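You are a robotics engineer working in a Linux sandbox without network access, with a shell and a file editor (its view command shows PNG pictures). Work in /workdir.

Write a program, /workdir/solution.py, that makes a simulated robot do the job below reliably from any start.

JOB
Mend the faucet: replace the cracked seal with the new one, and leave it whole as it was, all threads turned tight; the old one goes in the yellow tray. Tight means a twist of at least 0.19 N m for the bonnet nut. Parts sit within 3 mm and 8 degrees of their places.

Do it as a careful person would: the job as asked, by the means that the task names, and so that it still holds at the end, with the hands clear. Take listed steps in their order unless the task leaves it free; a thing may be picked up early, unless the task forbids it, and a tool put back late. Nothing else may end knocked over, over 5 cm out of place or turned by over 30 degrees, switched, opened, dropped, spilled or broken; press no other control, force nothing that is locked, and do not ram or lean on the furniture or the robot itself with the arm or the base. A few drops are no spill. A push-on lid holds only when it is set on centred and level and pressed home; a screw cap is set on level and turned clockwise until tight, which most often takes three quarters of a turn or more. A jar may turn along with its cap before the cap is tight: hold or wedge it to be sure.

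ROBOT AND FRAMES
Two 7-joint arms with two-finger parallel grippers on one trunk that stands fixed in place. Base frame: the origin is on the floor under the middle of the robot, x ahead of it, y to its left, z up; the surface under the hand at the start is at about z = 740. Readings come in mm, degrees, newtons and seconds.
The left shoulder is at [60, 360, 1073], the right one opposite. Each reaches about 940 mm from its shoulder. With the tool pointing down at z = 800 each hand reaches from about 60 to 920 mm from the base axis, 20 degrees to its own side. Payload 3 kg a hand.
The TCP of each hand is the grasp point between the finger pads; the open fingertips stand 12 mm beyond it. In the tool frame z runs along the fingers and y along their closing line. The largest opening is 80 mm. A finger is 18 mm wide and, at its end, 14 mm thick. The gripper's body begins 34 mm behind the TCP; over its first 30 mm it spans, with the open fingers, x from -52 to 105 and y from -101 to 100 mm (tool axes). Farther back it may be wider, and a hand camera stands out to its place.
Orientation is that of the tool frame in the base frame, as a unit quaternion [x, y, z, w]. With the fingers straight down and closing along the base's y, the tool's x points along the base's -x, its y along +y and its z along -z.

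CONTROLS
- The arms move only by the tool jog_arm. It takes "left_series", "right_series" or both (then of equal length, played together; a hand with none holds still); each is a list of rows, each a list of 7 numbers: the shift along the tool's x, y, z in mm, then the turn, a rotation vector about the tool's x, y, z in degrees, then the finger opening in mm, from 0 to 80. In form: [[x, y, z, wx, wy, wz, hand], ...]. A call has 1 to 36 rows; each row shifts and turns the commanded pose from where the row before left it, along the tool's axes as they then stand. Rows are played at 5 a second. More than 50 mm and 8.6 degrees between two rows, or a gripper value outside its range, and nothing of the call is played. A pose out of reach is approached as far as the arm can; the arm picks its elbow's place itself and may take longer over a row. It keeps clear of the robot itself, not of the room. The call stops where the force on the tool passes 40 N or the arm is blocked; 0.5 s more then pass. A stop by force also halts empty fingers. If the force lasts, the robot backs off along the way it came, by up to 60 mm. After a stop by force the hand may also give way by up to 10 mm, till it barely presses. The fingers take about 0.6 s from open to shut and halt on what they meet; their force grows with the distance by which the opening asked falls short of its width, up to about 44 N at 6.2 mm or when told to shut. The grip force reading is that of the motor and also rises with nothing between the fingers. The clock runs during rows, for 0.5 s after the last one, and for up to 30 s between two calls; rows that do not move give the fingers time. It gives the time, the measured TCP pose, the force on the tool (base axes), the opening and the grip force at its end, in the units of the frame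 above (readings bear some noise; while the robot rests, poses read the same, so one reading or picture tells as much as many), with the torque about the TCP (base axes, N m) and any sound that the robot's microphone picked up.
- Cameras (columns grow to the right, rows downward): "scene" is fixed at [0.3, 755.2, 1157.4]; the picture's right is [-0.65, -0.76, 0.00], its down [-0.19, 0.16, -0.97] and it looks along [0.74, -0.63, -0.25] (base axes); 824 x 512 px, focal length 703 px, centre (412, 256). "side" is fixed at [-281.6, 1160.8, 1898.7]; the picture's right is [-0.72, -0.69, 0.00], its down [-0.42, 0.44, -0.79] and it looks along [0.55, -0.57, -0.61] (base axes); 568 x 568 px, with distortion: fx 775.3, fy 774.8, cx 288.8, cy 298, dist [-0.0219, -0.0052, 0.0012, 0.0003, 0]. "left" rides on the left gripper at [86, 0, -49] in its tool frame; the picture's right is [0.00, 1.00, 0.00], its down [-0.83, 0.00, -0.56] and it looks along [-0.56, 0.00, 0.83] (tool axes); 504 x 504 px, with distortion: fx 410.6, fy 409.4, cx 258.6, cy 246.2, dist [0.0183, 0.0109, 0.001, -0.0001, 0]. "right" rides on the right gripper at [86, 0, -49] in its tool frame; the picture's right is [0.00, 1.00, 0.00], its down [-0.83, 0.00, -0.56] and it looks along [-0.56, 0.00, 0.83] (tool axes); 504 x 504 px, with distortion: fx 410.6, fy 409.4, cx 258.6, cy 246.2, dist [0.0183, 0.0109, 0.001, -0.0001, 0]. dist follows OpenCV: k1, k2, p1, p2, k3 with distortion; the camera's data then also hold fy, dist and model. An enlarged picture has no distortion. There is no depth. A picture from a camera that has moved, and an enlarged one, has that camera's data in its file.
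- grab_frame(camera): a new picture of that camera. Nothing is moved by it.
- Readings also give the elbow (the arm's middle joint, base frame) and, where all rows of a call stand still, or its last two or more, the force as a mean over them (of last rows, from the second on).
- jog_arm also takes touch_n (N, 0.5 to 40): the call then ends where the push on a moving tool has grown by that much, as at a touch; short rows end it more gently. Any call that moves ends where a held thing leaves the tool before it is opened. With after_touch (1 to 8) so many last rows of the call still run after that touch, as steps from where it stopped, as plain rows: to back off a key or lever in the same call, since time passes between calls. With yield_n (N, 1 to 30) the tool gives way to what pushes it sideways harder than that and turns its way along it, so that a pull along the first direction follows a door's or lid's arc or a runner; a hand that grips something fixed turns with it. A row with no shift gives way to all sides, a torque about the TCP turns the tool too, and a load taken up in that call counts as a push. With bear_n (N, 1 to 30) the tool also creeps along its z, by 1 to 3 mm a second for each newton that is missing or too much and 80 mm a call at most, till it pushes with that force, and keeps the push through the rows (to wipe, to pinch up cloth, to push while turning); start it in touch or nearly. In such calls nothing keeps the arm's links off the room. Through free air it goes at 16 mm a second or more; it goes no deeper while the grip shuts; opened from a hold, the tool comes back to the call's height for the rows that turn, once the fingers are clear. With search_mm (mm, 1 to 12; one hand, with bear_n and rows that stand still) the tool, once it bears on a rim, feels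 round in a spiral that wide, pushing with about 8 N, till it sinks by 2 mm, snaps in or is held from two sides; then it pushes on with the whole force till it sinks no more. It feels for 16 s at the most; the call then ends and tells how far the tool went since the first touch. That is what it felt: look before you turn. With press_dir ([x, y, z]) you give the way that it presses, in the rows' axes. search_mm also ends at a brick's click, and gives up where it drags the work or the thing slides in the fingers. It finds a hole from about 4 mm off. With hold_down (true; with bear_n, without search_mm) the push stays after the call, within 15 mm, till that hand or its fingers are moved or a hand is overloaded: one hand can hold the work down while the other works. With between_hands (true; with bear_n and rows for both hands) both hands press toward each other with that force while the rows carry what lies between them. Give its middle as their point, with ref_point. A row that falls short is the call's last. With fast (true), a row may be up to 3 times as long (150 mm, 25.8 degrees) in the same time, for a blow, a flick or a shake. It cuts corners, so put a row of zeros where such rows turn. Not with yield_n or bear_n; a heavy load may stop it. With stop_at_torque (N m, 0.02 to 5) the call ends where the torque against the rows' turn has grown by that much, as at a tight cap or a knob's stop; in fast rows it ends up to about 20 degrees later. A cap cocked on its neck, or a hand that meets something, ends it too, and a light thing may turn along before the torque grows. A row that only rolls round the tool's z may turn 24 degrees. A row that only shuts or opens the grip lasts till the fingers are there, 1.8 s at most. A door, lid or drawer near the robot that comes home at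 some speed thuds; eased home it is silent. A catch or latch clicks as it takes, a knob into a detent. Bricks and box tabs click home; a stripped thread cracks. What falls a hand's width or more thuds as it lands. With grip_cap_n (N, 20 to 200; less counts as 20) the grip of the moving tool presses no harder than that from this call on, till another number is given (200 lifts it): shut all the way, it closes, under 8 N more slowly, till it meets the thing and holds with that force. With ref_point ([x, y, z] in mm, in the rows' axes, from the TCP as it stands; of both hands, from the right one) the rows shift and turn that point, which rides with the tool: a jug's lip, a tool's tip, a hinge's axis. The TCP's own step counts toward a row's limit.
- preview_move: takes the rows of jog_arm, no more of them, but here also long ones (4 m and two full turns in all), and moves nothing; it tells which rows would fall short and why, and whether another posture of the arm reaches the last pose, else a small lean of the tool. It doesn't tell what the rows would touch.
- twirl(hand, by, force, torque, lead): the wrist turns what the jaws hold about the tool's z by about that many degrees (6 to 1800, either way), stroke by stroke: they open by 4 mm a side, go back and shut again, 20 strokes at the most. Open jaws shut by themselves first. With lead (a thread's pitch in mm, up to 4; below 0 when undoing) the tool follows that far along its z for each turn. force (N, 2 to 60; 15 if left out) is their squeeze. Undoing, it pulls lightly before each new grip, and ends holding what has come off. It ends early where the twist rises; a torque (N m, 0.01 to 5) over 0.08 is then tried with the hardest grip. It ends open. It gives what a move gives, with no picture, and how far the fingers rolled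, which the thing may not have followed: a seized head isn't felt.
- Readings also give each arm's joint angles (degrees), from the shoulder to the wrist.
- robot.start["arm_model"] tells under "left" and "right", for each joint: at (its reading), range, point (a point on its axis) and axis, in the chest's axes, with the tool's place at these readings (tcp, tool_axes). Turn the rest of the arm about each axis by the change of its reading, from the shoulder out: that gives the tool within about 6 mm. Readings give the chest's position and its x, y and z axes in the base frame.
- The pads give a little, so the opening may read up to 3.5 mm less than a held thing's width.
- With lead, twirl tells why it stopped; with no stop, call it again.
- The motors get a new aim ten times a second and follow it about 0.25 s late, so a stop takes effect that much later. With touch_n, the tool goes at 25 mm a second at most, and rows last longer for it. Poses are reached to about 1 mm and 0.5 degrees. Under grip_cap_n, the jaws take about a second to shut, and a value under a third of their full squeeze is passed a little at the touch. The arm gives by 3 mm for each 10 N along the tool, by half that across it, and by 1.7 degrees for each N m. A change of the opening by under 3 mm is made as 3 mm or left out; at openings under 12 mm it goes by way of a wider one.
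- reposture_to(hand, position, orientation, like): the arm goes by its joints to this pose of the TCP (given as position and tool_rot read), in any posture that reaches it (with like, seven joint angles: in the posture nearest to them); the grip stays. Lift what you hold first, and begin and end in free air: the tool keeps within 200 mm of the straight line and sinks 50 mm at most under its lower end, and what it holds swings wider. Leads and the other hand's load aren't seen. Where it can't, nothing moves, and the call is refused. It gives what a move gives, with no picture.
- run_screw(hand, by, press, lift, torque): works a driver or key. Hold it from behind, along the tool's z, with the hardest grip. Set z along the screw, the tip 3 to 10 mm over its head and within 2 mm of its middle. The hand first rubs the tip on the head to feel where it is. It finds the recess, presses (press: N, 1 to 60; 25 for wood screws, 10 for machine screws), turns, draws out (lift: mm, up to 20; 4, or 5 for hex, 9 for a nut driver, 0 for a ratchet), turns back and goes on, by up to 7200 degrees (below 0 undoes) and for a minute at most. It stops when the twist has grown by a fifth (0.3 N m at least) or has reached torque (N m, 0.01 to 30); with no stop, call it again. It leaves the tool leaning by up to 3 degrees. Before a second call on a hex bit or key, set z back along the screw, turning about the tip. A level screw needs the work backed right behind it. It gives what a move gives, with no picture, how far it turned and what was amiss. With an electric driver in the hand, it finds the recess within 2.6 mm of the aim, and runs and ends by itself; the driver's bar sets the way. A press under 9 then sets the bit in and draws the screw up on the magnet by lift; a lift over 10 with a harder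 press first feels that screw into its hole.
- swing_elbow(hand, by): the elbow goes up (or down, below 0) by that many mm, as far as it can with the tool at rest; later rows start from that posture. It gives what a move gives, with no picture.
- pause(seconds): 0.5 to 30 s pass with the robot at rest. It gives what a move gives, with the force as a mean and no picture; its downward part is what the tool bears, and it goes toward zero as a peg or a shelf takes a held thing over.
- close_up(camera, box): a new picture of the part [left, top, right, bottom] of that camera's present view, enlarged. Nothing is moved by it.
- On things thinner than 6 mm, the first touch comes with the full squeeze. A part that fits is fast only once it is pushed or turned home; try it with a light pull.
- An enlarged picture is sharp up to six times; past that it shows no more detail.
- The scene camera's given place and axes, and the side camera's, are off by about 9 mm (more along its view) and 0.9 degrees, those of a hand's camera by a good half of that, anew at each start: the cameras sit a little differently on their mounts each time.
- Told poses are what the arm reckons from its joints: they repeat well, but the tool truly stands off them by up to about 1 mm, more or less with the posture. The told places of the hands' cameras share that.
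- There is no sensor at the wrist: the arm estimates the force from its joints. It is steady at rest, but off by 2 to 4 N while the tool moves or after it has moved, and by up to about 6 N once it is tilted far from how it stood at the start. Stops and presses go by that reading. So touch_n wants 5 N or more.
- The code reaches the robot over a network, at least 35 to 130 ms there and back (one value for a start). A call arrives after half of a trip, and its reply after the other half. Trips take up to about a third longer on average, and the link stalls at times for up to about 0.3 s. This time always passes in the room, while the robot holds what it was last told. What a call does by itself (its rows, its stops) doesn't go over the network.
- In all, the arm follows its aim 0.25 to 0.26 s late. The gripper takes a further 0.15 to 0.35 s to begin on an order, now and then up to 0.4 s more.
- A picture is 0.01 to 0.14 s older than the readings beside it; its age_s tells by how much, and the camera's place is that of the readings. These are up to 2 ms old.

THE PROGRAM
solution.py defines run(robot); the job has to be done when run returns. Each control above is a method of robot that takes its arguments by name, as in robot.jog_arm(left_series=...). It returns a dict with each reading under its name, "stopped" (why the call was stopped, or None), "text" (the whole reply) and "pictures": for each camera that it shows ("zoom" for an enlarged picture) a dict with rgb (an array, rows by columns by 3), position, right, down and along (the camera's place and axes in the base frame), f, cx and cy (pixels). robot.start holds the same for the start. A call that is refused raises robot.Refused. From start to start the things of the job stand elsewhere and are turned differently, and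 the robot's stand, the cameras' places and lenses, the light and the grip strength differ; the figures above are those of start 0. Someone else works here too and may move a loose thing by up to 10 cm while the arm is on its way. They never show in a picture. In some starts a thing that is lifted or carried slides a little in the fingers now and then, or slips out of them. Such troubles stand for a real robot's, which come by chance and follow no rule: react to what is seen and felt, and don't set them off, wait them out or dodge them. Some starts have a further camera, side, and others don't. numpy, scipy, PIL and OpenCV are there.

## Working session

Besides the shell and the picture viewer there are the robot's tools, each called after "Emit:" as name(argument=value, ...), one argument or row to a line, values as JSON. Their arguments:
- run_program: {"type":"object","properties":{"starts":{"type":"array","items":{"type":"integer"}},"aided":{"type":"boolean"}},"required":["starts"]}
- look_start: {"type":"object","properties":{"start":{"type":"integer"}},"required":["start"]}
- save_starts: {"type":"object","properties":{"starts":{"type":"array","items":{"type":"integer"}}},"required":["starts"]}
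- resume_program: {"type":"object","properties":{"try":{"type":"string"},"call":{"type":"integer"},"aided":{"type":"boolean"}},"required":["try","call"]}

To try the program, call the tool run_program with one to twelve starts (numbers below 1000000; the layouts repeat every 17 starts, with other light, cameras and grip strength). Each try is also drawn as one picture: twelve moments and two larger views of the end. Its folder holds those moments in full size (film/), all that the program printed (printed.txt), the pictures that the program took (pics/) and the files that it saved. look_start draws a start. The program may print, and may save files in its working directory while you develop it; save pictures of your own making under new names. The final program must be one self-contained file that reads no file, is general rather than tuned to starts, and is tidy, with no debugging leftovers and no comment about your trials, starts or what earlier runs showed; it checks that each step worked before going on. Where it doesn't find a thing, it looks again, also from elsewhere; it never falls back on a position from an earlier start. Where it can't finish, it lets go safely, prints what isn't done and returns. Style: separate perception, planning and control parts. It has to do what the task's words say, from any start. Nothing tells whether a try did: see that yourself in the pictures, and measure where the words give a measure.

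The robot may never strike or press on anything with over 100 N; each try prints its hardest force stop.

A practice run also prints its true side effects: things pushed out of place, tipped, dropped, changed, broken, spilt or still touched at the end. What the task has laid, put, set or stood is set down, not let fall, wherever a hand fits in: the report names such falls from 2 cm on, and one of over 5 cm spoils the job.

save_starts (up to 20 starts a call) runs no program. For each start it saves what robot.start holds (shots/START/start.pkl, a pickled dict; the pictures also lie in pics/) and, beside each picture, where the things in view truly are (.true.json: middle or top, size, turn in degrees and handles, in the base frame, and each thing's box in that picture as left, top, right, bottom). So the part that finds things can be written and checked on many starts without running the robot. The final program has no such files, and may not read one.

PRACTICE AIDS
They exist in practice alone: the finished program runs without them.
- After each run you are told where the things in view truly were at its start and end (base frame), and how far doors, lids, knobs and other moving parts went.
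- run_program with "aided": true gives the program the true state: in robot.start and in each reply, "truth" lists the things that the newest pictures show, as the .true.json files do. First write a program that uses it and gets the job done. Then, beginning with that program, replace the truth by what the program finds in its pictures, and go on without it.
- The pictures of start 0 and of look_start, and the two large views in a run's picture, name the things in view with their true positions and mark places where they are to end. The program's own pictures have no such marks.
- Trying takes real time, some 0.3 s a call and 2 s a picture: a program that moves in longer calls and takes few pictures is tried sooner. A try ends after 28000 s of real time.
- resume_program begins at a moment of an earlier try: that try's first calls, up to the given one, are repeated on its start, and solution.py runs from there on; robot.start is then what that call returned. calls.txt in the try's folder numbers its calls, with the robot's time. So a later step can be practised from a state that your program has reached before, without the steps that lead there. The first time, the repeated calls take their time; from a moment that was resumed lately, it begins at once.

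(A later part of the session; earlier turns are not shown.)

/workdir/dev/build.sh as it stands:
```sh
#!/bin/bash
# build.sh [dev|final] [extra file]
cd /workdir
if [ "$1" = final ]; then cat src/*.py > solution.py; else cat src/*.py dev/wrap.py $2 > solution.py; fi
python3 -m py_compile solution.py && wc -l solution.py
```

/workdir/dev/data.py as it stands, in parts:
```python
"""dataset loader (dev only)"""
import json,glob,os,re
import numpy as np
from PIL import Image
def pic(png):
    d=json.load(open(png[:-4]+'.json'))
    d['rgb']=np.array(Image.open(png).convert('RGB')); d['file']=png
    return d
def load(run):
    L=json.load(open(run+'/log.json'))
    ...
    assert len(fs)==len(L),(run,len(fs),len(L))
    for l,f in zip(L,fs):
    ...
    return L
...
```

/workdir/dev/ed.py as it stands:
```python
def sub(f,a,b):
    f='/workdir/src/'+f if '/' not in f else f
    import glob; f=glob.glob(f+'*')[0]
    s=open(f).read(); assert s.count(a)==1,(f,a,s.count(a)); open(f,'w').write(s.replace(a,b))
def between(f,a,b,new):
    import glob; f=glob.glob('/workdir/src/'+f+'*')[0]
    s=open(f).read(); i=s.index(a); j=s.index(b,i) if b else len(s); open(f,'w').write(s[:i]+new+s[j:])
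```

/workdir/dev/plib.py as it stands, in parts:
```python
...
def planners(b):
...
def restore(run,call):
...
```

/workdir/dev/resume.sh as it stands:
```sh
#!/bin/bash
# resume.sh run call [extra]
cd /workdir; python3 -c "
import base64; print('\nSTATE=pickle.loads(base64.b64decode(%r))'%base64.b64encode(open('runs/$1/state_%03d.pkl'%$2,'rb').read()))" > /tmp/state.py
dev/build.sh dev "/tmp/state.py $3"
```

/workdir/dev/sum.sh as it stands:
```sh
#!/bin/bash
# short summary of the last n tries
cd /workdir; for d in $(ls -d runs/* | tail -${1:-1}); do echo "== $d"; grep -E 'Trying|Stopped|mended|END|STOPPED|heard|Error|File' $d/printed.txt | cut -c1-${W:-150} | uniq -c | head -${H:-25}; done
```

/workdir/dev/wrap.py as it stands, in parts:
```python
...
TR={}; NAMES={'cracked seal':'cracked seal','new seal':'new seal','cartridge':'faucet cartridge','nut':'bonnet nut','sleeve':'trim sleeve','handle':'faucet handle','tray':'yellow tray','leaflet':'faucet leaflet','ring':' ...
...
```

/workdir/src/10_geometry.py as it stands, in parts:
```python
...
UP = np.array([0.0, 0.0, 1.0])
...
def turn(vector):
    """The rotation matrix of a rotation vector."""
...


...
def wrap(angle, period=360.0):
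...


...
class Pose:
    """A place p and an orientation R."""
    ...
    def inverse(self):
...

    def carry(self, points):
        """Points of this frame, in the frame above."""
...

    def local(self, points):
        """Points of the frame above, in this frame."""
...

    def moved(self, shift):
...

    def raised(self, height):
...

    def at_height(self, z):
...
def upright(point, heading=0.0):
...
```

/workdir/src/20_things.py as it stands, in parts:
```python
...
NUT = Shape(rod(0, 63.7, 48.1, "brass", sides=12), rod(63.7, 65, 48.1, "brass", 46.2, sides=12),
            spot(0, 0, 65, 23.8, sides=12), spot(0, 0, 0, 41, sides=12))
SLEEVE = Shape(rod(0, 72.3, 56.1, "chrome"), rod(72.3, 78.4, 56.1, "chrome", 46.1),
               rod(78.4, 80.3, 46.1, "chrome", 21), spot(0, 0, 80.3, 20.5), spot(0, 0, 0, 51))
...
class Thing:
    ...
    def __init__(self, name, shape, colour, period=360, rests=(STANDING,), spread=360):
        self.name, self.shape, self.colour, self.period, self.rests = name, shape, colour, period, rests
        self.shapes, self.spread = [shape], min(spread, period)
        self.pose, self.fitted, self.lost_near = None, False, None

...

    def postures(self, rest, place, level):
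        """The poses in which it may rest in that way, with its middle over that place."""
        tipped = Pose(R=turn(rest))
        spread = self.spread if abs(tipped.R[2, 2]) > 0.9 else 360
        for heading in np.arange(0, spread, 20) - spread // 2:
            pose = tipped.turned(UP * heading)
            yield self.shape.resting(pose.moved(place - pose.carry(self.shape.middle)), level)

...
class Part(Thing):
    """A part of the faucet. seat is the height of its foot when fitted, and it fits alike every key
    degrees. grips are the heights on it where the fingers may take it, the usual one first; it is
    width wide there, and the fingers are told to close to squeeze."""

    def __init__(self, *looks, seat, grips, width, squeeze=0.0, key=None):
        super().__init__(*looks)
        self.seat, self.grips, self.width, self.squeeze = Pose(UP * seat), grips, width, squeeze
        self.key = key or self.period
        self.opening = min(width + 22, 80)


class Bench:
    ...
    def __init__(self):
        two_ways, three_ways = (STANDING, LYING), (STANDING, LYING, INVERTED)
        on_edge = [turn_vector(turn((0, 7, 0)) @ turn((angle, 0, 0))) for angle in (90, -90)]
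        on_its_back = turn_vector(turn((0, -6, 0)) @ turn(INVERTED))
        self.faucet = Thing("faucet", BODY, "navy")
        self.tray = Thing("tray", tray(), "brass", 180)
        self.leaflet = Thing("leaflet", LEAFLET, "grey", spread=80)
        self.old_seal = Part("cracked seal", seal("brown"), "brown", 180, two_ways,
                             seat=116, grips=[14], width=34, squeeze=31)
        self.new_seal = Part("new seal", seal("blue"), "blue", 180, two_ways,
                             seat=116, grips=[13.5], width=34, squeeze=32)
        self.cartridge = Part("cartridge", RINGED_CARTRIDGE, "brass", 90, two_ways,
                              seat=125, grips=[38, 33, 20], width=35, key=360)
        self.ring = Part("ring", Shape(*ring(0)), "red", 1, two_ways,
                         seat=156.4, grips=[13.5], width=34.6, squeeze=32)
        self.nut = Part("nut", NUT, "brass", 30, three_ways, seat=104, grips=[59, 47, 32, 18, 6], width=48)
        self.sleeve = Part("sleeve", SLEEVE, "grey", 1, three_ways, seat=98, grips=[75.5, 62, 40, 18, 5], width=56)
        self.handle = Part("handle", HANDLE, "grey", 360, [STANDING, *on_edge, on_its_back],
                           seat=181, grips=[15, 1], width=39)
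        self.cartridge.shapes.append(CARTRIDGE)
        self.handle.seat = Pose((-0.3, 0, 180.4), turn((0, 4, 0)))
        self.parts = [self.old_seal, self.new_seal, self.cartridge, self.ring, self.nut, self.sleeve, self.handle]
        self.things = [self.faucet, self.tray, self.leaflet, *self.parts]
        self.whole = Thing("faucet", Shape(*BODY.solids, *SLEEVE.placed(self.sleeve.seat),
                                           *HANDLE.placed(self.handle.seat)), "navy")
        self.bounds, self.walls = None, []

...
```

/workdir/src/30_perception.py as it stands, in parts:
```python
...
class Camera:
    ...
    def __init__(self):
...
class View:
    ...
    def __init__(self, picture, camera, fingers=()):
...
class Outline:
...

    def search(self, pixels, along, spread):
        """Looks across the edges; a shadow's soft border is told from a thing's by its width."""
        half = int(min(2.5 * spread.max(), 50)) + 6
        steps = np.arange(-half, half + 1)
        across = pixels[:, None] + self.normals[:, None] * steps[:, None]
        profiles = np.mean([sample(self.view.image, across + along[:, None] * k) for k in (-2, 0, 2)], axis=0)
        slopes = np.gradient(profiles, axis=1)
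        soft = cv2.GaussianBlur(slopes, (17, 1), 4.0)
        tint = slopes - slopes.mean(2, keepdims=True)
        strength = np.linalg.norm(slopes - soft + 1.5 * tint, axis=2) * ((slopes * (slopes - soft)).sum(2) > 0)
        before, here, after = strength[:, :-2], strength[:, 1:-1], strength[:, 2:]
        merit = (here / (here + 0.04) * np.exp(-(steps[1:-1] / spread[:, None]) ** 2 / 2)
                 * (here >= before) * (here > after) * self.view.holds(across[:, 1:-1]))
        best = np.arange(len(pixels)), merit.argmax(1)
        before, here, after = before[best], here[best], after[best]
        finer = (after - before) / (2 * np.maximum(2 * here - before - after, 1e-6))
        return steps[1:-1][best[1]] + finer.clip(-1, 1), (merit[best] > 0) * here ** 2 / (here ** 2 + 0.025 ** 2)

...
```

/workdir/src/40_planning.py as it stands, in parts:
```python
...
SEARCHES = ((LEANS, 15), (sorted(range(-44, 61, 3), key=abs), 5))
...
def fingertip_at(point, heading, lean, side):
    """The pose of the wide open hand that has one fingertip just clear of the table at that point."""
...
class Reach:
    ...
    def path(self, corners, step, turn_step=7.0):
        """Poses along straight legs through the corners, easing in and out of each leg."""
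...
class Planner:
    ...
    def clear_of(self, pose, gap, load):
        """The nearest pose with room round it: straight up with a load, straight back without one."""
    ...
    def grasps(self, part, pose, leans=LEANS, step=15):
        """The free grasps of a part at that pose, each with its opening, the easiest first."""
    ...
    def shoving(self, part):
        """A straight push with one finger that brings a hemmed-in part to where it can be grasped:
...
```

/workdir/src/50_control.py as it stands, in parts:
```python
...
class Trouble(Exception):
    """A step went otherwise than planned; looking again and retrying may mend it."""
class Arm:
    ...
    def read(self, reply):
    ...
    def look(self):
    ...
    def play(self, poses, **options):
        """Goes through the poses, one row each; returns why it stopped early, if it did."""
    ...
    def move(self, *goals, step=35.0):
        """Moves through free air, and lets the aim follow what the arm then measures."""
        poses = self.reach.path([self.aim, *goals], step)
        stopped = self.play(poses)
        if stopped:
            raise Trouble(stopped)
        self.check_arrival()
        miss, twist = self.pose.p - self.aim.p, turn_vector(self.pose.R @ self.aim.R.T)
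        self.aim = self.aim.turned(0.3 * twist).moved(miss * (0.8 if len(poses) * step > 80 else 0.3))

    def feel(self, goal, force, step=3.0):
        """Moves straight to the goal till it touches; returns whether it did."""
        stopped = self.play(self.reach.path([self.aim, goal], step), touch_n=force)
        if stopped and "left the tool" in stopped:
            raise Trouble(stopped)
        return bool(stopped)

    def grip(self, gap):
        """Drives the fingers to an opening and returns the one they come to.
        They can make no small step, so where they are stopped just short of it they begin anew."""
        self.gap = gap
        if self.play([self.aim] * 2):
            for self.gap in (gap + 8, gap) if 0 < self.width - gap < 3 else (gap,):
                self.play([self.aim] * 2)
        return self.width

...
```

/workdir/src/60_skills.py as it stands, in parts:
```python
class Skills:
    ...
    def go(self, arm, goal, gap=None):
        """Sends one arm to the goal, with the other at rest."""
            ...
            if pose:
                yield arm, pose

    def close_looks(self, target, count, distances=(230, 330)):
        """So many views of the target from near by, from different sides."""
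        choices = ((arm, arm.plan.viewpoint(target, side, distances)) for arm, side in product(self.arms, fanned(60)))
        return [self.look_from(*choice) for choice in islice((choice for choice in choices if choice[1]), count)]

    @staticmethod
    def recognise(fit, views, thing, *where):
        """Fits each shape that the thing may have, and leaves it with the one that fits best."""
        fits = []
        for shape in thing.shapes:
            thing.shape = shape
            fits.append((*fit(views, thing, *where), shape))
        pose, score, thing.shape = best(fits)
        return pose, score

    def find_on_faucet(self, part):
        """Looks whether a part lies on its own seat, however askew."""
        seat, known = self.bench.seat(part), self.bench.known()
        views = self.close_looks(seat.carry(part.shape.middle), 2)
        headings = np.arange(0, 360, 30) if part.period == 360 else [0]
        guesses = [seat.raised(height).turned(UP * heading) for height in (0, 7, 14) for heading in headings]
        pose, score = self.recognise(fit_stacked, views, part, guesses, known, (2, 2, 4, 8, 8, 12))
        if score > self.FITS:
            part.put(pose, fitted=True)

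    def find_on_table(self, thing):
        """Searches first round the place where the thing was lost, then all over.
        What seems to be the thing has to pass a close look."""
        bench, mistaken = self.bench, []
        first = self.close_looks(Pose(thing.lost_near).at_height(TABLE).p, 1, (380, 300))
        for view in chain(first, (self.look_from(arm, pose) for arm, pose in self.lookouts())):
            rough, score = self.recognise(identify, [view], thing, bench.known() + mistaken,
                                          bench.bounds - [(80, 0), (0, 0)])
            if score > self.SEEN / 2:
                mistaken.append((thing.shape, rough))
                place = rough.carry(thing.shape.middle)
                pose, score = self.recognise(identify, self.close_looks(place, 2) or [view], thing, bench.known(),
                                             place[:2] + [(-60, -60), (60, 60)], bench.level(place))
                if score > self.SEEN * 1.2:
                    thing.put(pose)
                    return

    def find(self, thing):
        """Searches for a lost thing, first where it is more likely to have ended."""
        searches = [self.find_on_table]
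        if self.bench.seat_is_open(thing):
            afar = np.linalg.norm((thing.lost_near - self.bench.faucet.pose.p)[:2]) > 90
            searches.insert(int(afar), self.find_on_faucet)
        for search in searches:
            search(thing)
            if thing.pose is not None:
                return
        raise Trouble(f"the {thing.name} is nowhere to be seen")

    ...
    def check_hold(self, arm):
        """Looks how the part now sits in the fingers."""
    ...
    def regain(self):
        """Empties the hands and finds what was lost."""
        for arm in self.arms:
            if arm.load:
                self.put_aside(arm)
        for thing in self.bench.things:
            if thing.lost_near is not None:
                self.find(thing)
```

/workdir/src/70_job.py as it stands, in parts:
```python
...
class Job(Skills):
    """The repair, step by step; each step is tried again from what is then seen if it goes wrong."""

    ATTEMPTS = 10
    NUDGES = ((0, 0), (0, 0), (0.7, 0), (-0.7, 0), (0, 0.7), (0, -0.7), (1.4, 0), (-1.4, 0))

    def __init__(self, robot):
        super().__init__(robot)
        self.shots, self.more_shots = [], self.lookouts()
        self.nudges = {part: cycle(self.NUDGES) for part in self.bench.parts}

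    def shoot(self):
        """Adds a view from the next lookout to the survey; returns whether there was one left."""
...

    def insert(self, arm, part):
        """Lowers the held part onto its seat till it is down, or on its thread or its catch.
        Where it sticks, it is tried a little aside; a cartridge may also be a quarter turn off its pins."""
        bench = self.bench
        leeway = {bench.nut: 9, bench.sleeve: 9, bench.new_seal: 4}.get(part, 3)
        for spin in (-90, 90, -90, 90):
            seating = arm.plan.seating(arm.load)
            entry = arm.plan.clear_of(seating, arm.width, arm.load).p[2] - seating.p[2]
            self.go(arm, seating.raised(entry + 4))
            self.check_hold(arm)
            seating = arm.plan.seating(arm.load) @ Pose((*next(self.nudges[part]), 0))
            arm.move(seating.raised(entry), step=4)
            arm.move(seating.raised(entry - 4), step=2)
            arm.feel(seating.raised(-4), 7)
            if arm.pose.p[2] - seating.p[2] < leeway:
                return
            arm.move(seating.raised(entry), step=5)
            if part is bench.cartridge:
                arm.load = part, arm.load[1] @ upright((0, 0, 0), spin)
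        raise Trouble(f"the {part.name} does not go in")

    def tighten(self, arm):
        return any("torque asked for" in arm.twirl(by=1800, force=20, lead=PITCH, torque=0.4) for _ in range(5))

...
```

```bash
cd /workdir/dev; grep -n "lost_near\|\.lose(" ../src/*.py; python3 - <<'EOF'
from ed import *
between('70','    def insert(self, arm, part):','    def tighten(','''    def lower_onto_seat(self, arm, part):
        """Lowers the held part till it is down, or on its thread or its catch; returns whether it got there.
        Where a hard part sticks, the hand feels round for the fit. A soft one tips in the fingers toward
        what it has caught on, which shows how far off it was held."""
        def stuck():
            return arm.pose.p[2] - seating.p[2] > part.leeway

        seating = arm.plan.seating(arm.load)
        entry = arm.plan.clear_of(seating, arm.width, arm.load).p[2] - seating.p[2]
        self.go(arm, seating.raised(entry + 4))
        self.check_hold(arm)
        seating = arm.plan.seating(arm.load) @ Pose((*next(self.nudges[part]), 0))
        arm.move(seating.raised(entry), step=4)
        arm.move(seating.raised(entry - 4), step=2)
        arm.feel(seating.raised(-4), 7)
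        if stuck() and not part.squeeze:
            arm.search()
        if not stuck():
            return True
        pushed = arm.pose
        arm.move(seating.raised(entry), step=5)
        if part.squeeze:
            self.check_hold(arm)
            off = pushed.local(self.bench.seat(part).p)[0] - pushed.local((pushed @ arm.load[1]).at_height(
                self.bench.seat(part).p[2]).p)[0]
            arm.load = part, arm.load[1].moved((np.clip(off, -2, 2), 0, 0))
        return False

    def insert(self, arm, part):
        """Tries a few times; a cartridge that fell may also be held a quarter turn off its pins."""
        for spin in (-90, 90, -90, 90):
            if self.lower_onto_seat(arm, part):
                return
            if part is self.bench.cartridge:
                arm.load = part, arm.load[1] @ upright((0, 0, 0), spin)
        raise Trouble(f"the {part.name} does not go in")

''')
sub('70','''            off = pushed.local(self.bench.seat(part).p)[0] - pushed.local((pushed @ arm.load[1]).at_height(
                self.bench.seat(part).p[2]).p)[0]
            arm.load = part, arm.load[1].moved((np.clip(off, -2, 2), 0, 0))
''','''            off = (self.bench.seat(part).p - pushed.carry(arm.load[1].p))[:2] @ pushed.R[:2, 0]
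            arm.load = part, arm.load[1].moved((np.clip(off, -2, 2), 0, 0))
''')
sub('70','((0, 0), (0, 0), (0.7, 0), (-0.7, 0), (0, 0.7), (0, -0.7), (1.4, 0), (-1.4, 0))','((0, 0), (0, 0), (0, 0.7), (0, -0.7), (0, 0), (0.7, 0), (0, 1.2), (0, -1.2), (-0.7, 0))')
sub('50','''    def grip(self, gap):''','''    def search(self):
        """Bears down with what it holds, and feels round in a small spiral till that sinks in."""
        self.touching(self.play([self.aim] * 3, bear_n=8, search_mm=3))
        self.aim = self.pose

    def grip(self, gap):''')
between('50','    def feel(self, goal, force, step=3.0):','    def search(','''    @staticmethod
    def touching(stopped):
        if stopped and "left the tool" in stopped:
            raise Trouble("the part slipped out of the fingers")
        return bool(stopped)

    def feel(self, goal, force, step=3.0):
        """Moves straight to the goal till it touches; returns whether it did."""
        return self.touching(self.play(self.reach.path([self.aim, goal], step), touch_n=force))

''')
sub('50','''        stopped = self.play(poses)
        if stopped:
            raise Trouble(stopped)
''','''        if self.touching(self.play(poses)):
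            raise Trouble(f"the {self.side} arm met something on its way")
''')
sub('20','''    def __init__(self, *looks, seat, grips, width, squeeze=0.0, key=None):
        super().__init__(*looks)
        self.seat, self.grips, self.width, self.squeeze = Pose(UP * seat), grips, width, squeeze
        self.key = key or self.period
''','''    def __init__(self, *looks, seat, grips, width, squeeze=0.0, key=None, leeway=3):
        super().__init__(*looks)
        self.seat, self.grips, self.width, self.squeeze = Pose(UP * seat), grips, width, squeeze
        self.key, self.leeway = key or self.period, leeway
''')
sub('20','''    """A part of the faucet. seat is the height of its foot when fitted, and it fits alike every key
    degrees. grips are the heights on it where the fingers may take it, the usual one first; it is
    width wide there, and the fingers are told to close to squeeze."""''','''    """A part of the faucet. seat is the height of its foot when fitted; it may stop leeway above that
    when it is set on, and it fits alike every key degrees. grips are the heights on it where the fingers
    may take it, the usual one first. It is width wide there; on a soft part they close only to squeeze."""''')
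sub('20','width=34, squeeze=32)','width=34, squeeze=32, leeway=4)')
sub('20','''self.nut = Part("nut", NUT, "brass", 30, three_ways, seat=104, grips=[59, 47, 32, 18, 6], width=48)''','''self.nut = Part("nut", NUT, "brass", 30, three_ways,
                        seat=104, grips=[59, 47, 32, 18, 6], width=48, leeway=9)''')
sub('20','''self.sleeve = Part("sleeve", SLEEVE, "grey", 1, three_ways, seat=98, grips=[75.5, 62, 40, 18, 5], width=56)''','''self.sleeve = Part("sleeve", SLEEVE, "grey", 1, three_ways,
                           seat=98, grips=[75.5, 62, 40, 18, 5], width=56, leeway=9)''')
between('20','''        self.pose, self.fitted, self.lost_near = None, False, None''','    def postures(','''        self.pose, self.fitted, self.last_pose = None, False, None

    @property
    def middle(self):
        return (self.pose or self.last_pose).carry(self.shape.middle)

    def put(self, pose, fitted=False):
        self.pose, self.fitted, self.last_pose = pose, fitted, None

    def lose(self):
        self.pose, self.fitted, self.last_pose = None, False, self.pose or self.last_pose

    def found(self, pose, fitted=False):
        """Of the poses that look like this one, takes that which is nearest to how it stood before."""
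        turned = (pose.inverse() @ self.last_pose).heading
        self.put(pose @ upright((0, 0, 0), turned - wrap(turned, self.period)), fitted)

''')
import re,glob
for f in glob.glob('/workdir/src/[67]*.py'):
    s=open(f).read(); s=re.sub(r'\.lose\([a-z.]+middle\)','.lose()',s); open(f,'w').write(s)
sub('60','part.put(pose, fitted=True)','part.found(pose, fitted=True)')
sub('60','                    thing.put(pose)','                    thing.found(pose)')
sub('60','Pose(thing.lost_near).at_height','Pose(thing.middle).at_height')
sub('60','(thing.lost_near - self.bench','(thing.middle - self.bench')
sub('60','if thing.lost_near is not None:','if thing.last_pose:')
EOF
grep -n "lost_near" ../src/*.py *.py; cd ..; dev/build.sh dev
```

```text
../src/20_things.py:85:        self.pose, self.fitted, self.lost_near = None, False, None
../src/20_things.py:92:        self.pose, self.fitted, self.lost_near = pose, fitted, None
../src/20_things.py:95:        self.pose, self.fitted, self.lost_near = None, False, place
../src/60_skills.py:67:        first = self.close_looks(Pose(thing.lost_near).at_height(TABLE).p, 1, (380, 300))
../src/60_skills.py:84:            afar = np.linalg.norm((thing.lost_near - self.bench.faucet.pose.p)[:2]) > 90
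../src/60_skills.py:101:            thing.lose(thing.middle)
../src/60_skills.py:149:            part.lose(part.middle)
../src/60_skills.py:197:        part.lose(part.middle)
../src/60_skills.py:203:            part.lose(part.middle)
../src/60_skills.py:239:            if thing.lost_near is not None:
../src/70_job.py:166:            bench.ring.lose(bench.ring.middle)
1696 solution.py
```

Emit:
run_program(
  starts=[5,6,9,2,4,8],
  aided=true,
)

```text
start 5: the program ran to its end; ended at 1132 s after 368 calls; force stops 0; side effects: none; picture: runs/054_start5/film.png
truly, at the start (base frame, mm): new seal middle [526.0, 83.0, 744.0], turned -178.0 degrees; faucet handle middle [670.0, 107.0, 936.0], turned -90.0 degrees; trim sleeve middle [670.0, 70.0, 879.0], turned -90.0 degrees; scrap top [811.0, -125.0, 744.0], turned 96.0 degrees; faucet leaflet middle [819.0, 461.0, 873.0], turned -89.0 degrees
truly, at the end (base frame, mm): new seal middle [669.0, 70.0, 860.0], turned -90.0 degrees; faucet handle middle [670.0, 106.0, 936.0], turned -90.0 degrees; trim sleeve middle [670.0, 70.0, 879.0], turned -90.0 degrees; cracked seal middle [797.0, -127.0, 748.0], turned -155.0 degrees; scrap top [811.0, -125.0, 744.0], turned 96.0 degrees

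start 6: the program ran to its end; ended at 863 s after 260 calls; force stops 0; side effects: none; picture: runs/054_start6/film.png
truly, at the start (base frame, mm): new seal middle [566.0, -104.0, 744.0], turned 167.0 degrees; faucet handle middle [720.0, 157.0, 936.0], turned -90.0 degrees; trim sleeve middle [720.0, 120.0, 879.0], turned -90.0 degrees; scrap top [845.0, -73.0, 744.0], turned -63.0 degrees
truly, at the end (base frame, mm): new seal middle [720.0, 119.0, 860.0], turned 90.0 degrees; faucet handle middle [721.0, 156.0, 936.0], turned -91.0 degrees; trim sleeve middle [720.0, 120.0, 879.0], turned -89.0 degrees; cracked seal middle [834.0, -81.0, 748.0], turned -9.0 degrees; scrap top [844.0, -73.0, 744.0], turned -64.0 degrees

start 9: the program ran to its end; ended at 881 s after 266 calls; force stops 1, the hardest at 40 N; side effects: none; picture: runs/054_start9/film.png
truly, at the start (base frame, mm): new seal middle [645.0, -254.0, 744.0], turned 26.0 degrees; faucet handle middle [670.0, 57.0, 936.0], turned -90.0 degrees; trim sleeve middle [670.0, 20.0, 879.0], turned -90.0 degrees; scrap top [866.0, -87.0, 744.0], turned 8.0 degrees; faucet leaflet middle [807.0, 397.0, 873.0], turned -99.0 degrees
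truly, at the end (base frame, mm): new seal middle [670.0, 20.0, 860.0], turned 90.0 degrees; faucet handle middle [671.0, 57.0, 936.0], turned -90.0 degrees; trim sleeve middle [670.0, 20.0, 879.0], turned -92.0 degrees; cracked seal middle [834.0, -94.0, 748.0], turned -20.0 degrees; scrap top [863.0, -90.0, 744.0], turned 8.0 degrees

start 2: the program ran to its end; ended at 717 s after 223 calls; force stops 0; side effects: none; picture: runs/054_start2/film.png
truly, at the start (base frame, mm): new seal middle [646.0, -20.0, 744.0], turned 36.0 degrees; faucet handle middle [720.0, 157.0, 936.0], turned -90.0 degrees; trim sleeve middle [720.0, 120.0, 879.0], turned -90.0 degrees; scrap top [757.0, -102.0, 744.0], turned -171.0 degrees; yellow tray middle [757.0, -102.0, 752.0], turned -171.0 degrees
truly, at the end (base frame, mm): new seal middle [720.0, 120.0, 860.0], turned 90.0 degrees; faucet handle middle [721.0, 157.0, 936.0], turned -90.0 degrees; trim sleeve middle [720.0, 120.0, 879.0], turned -90.0 degrees; cracked seal middle [731.0, -105.0, 748.0], turned -175.0 degrees; scrap top [756.0, -102.0, 744.0], turned -171.0 degrees

start 4: the program ran to its end; ended at 732 s after 219 calls; force stops 0; side effects: none; picture: runs/054_start4/film.png
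truly, at the start (base frame, mm): new seal middle [553.0, 72.0, 744.0], turned 117.0 degrees; faucet handle middle [670.0, 57.0, 936.0], turned -90.0 degrees; trim sleeve middle [670.0, 20.0, 879.0], turned -90.0 degrees; scrap top [704.0, -174.0, 744.0], turned -71.0 degrees; faucet leaflet middle [756.0, 363.0, 873.0], turned -92.0 degrees; yellow tray middle [704.0, -174.0, 752.0], turned -71.0 degrees
truly, at the end (base frame, mm): new seal middle [670.0, 20.0, 860.0], turned 90.0 degrees; faucet handle middle [669.0, 56.0, 936.0], turned -89.0 degrees; trim sleeve middle [670.0, 20.0, 879.0], turned -89.0 degrees; cracked seal middle [697.0, -150.0, 748.0], turned -39.0 degrees; scrap top [704.0, -174.0, 744.0], turned -71.0 degrees

start 8: the program ran to its end; ended at 908 s after 191 calls; force stops 0; side effects: none; picture: runs/054_start8/film.png
truly, at the start (base frame, mm): new seal middle [690.0, -61.0, 744.0], turned -75.0 degrees; faucet handle middle [720.0, 107.0, 936.0], turned -90.0 degrees; trim sleeve middle [720.0, 70.0, 879.0], turned -90.0 degrees; scrap top [810.0, -141.0, 744.0], turned -76.0 degrees
truly, at the end (base frame, mm): new seal middle [690.0, -61.0, 744.0], turned -75.0 degrees; faucet cartridge middle [541.0, -67.0, 774.0], turned -90.0 degrees; pressure ring middle [541.0, -67.0, 775.0], turned -90.0 degrees; faucet handle middle [540.0, 115.0, 757.0], turned -90.0 degrees; bonnet nut middle [420.0, 205.0, 773.0], turned 72.0 degrees; trim sleeve middle [601.0, 294.0, 780.0], turned -90.0 degrees; cracked seal middle [668.0, 56.0, 744.0], turned -84.0 degrees; scrap top [810.0, -141.0, 744.0], turned -76.0 degrees
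```

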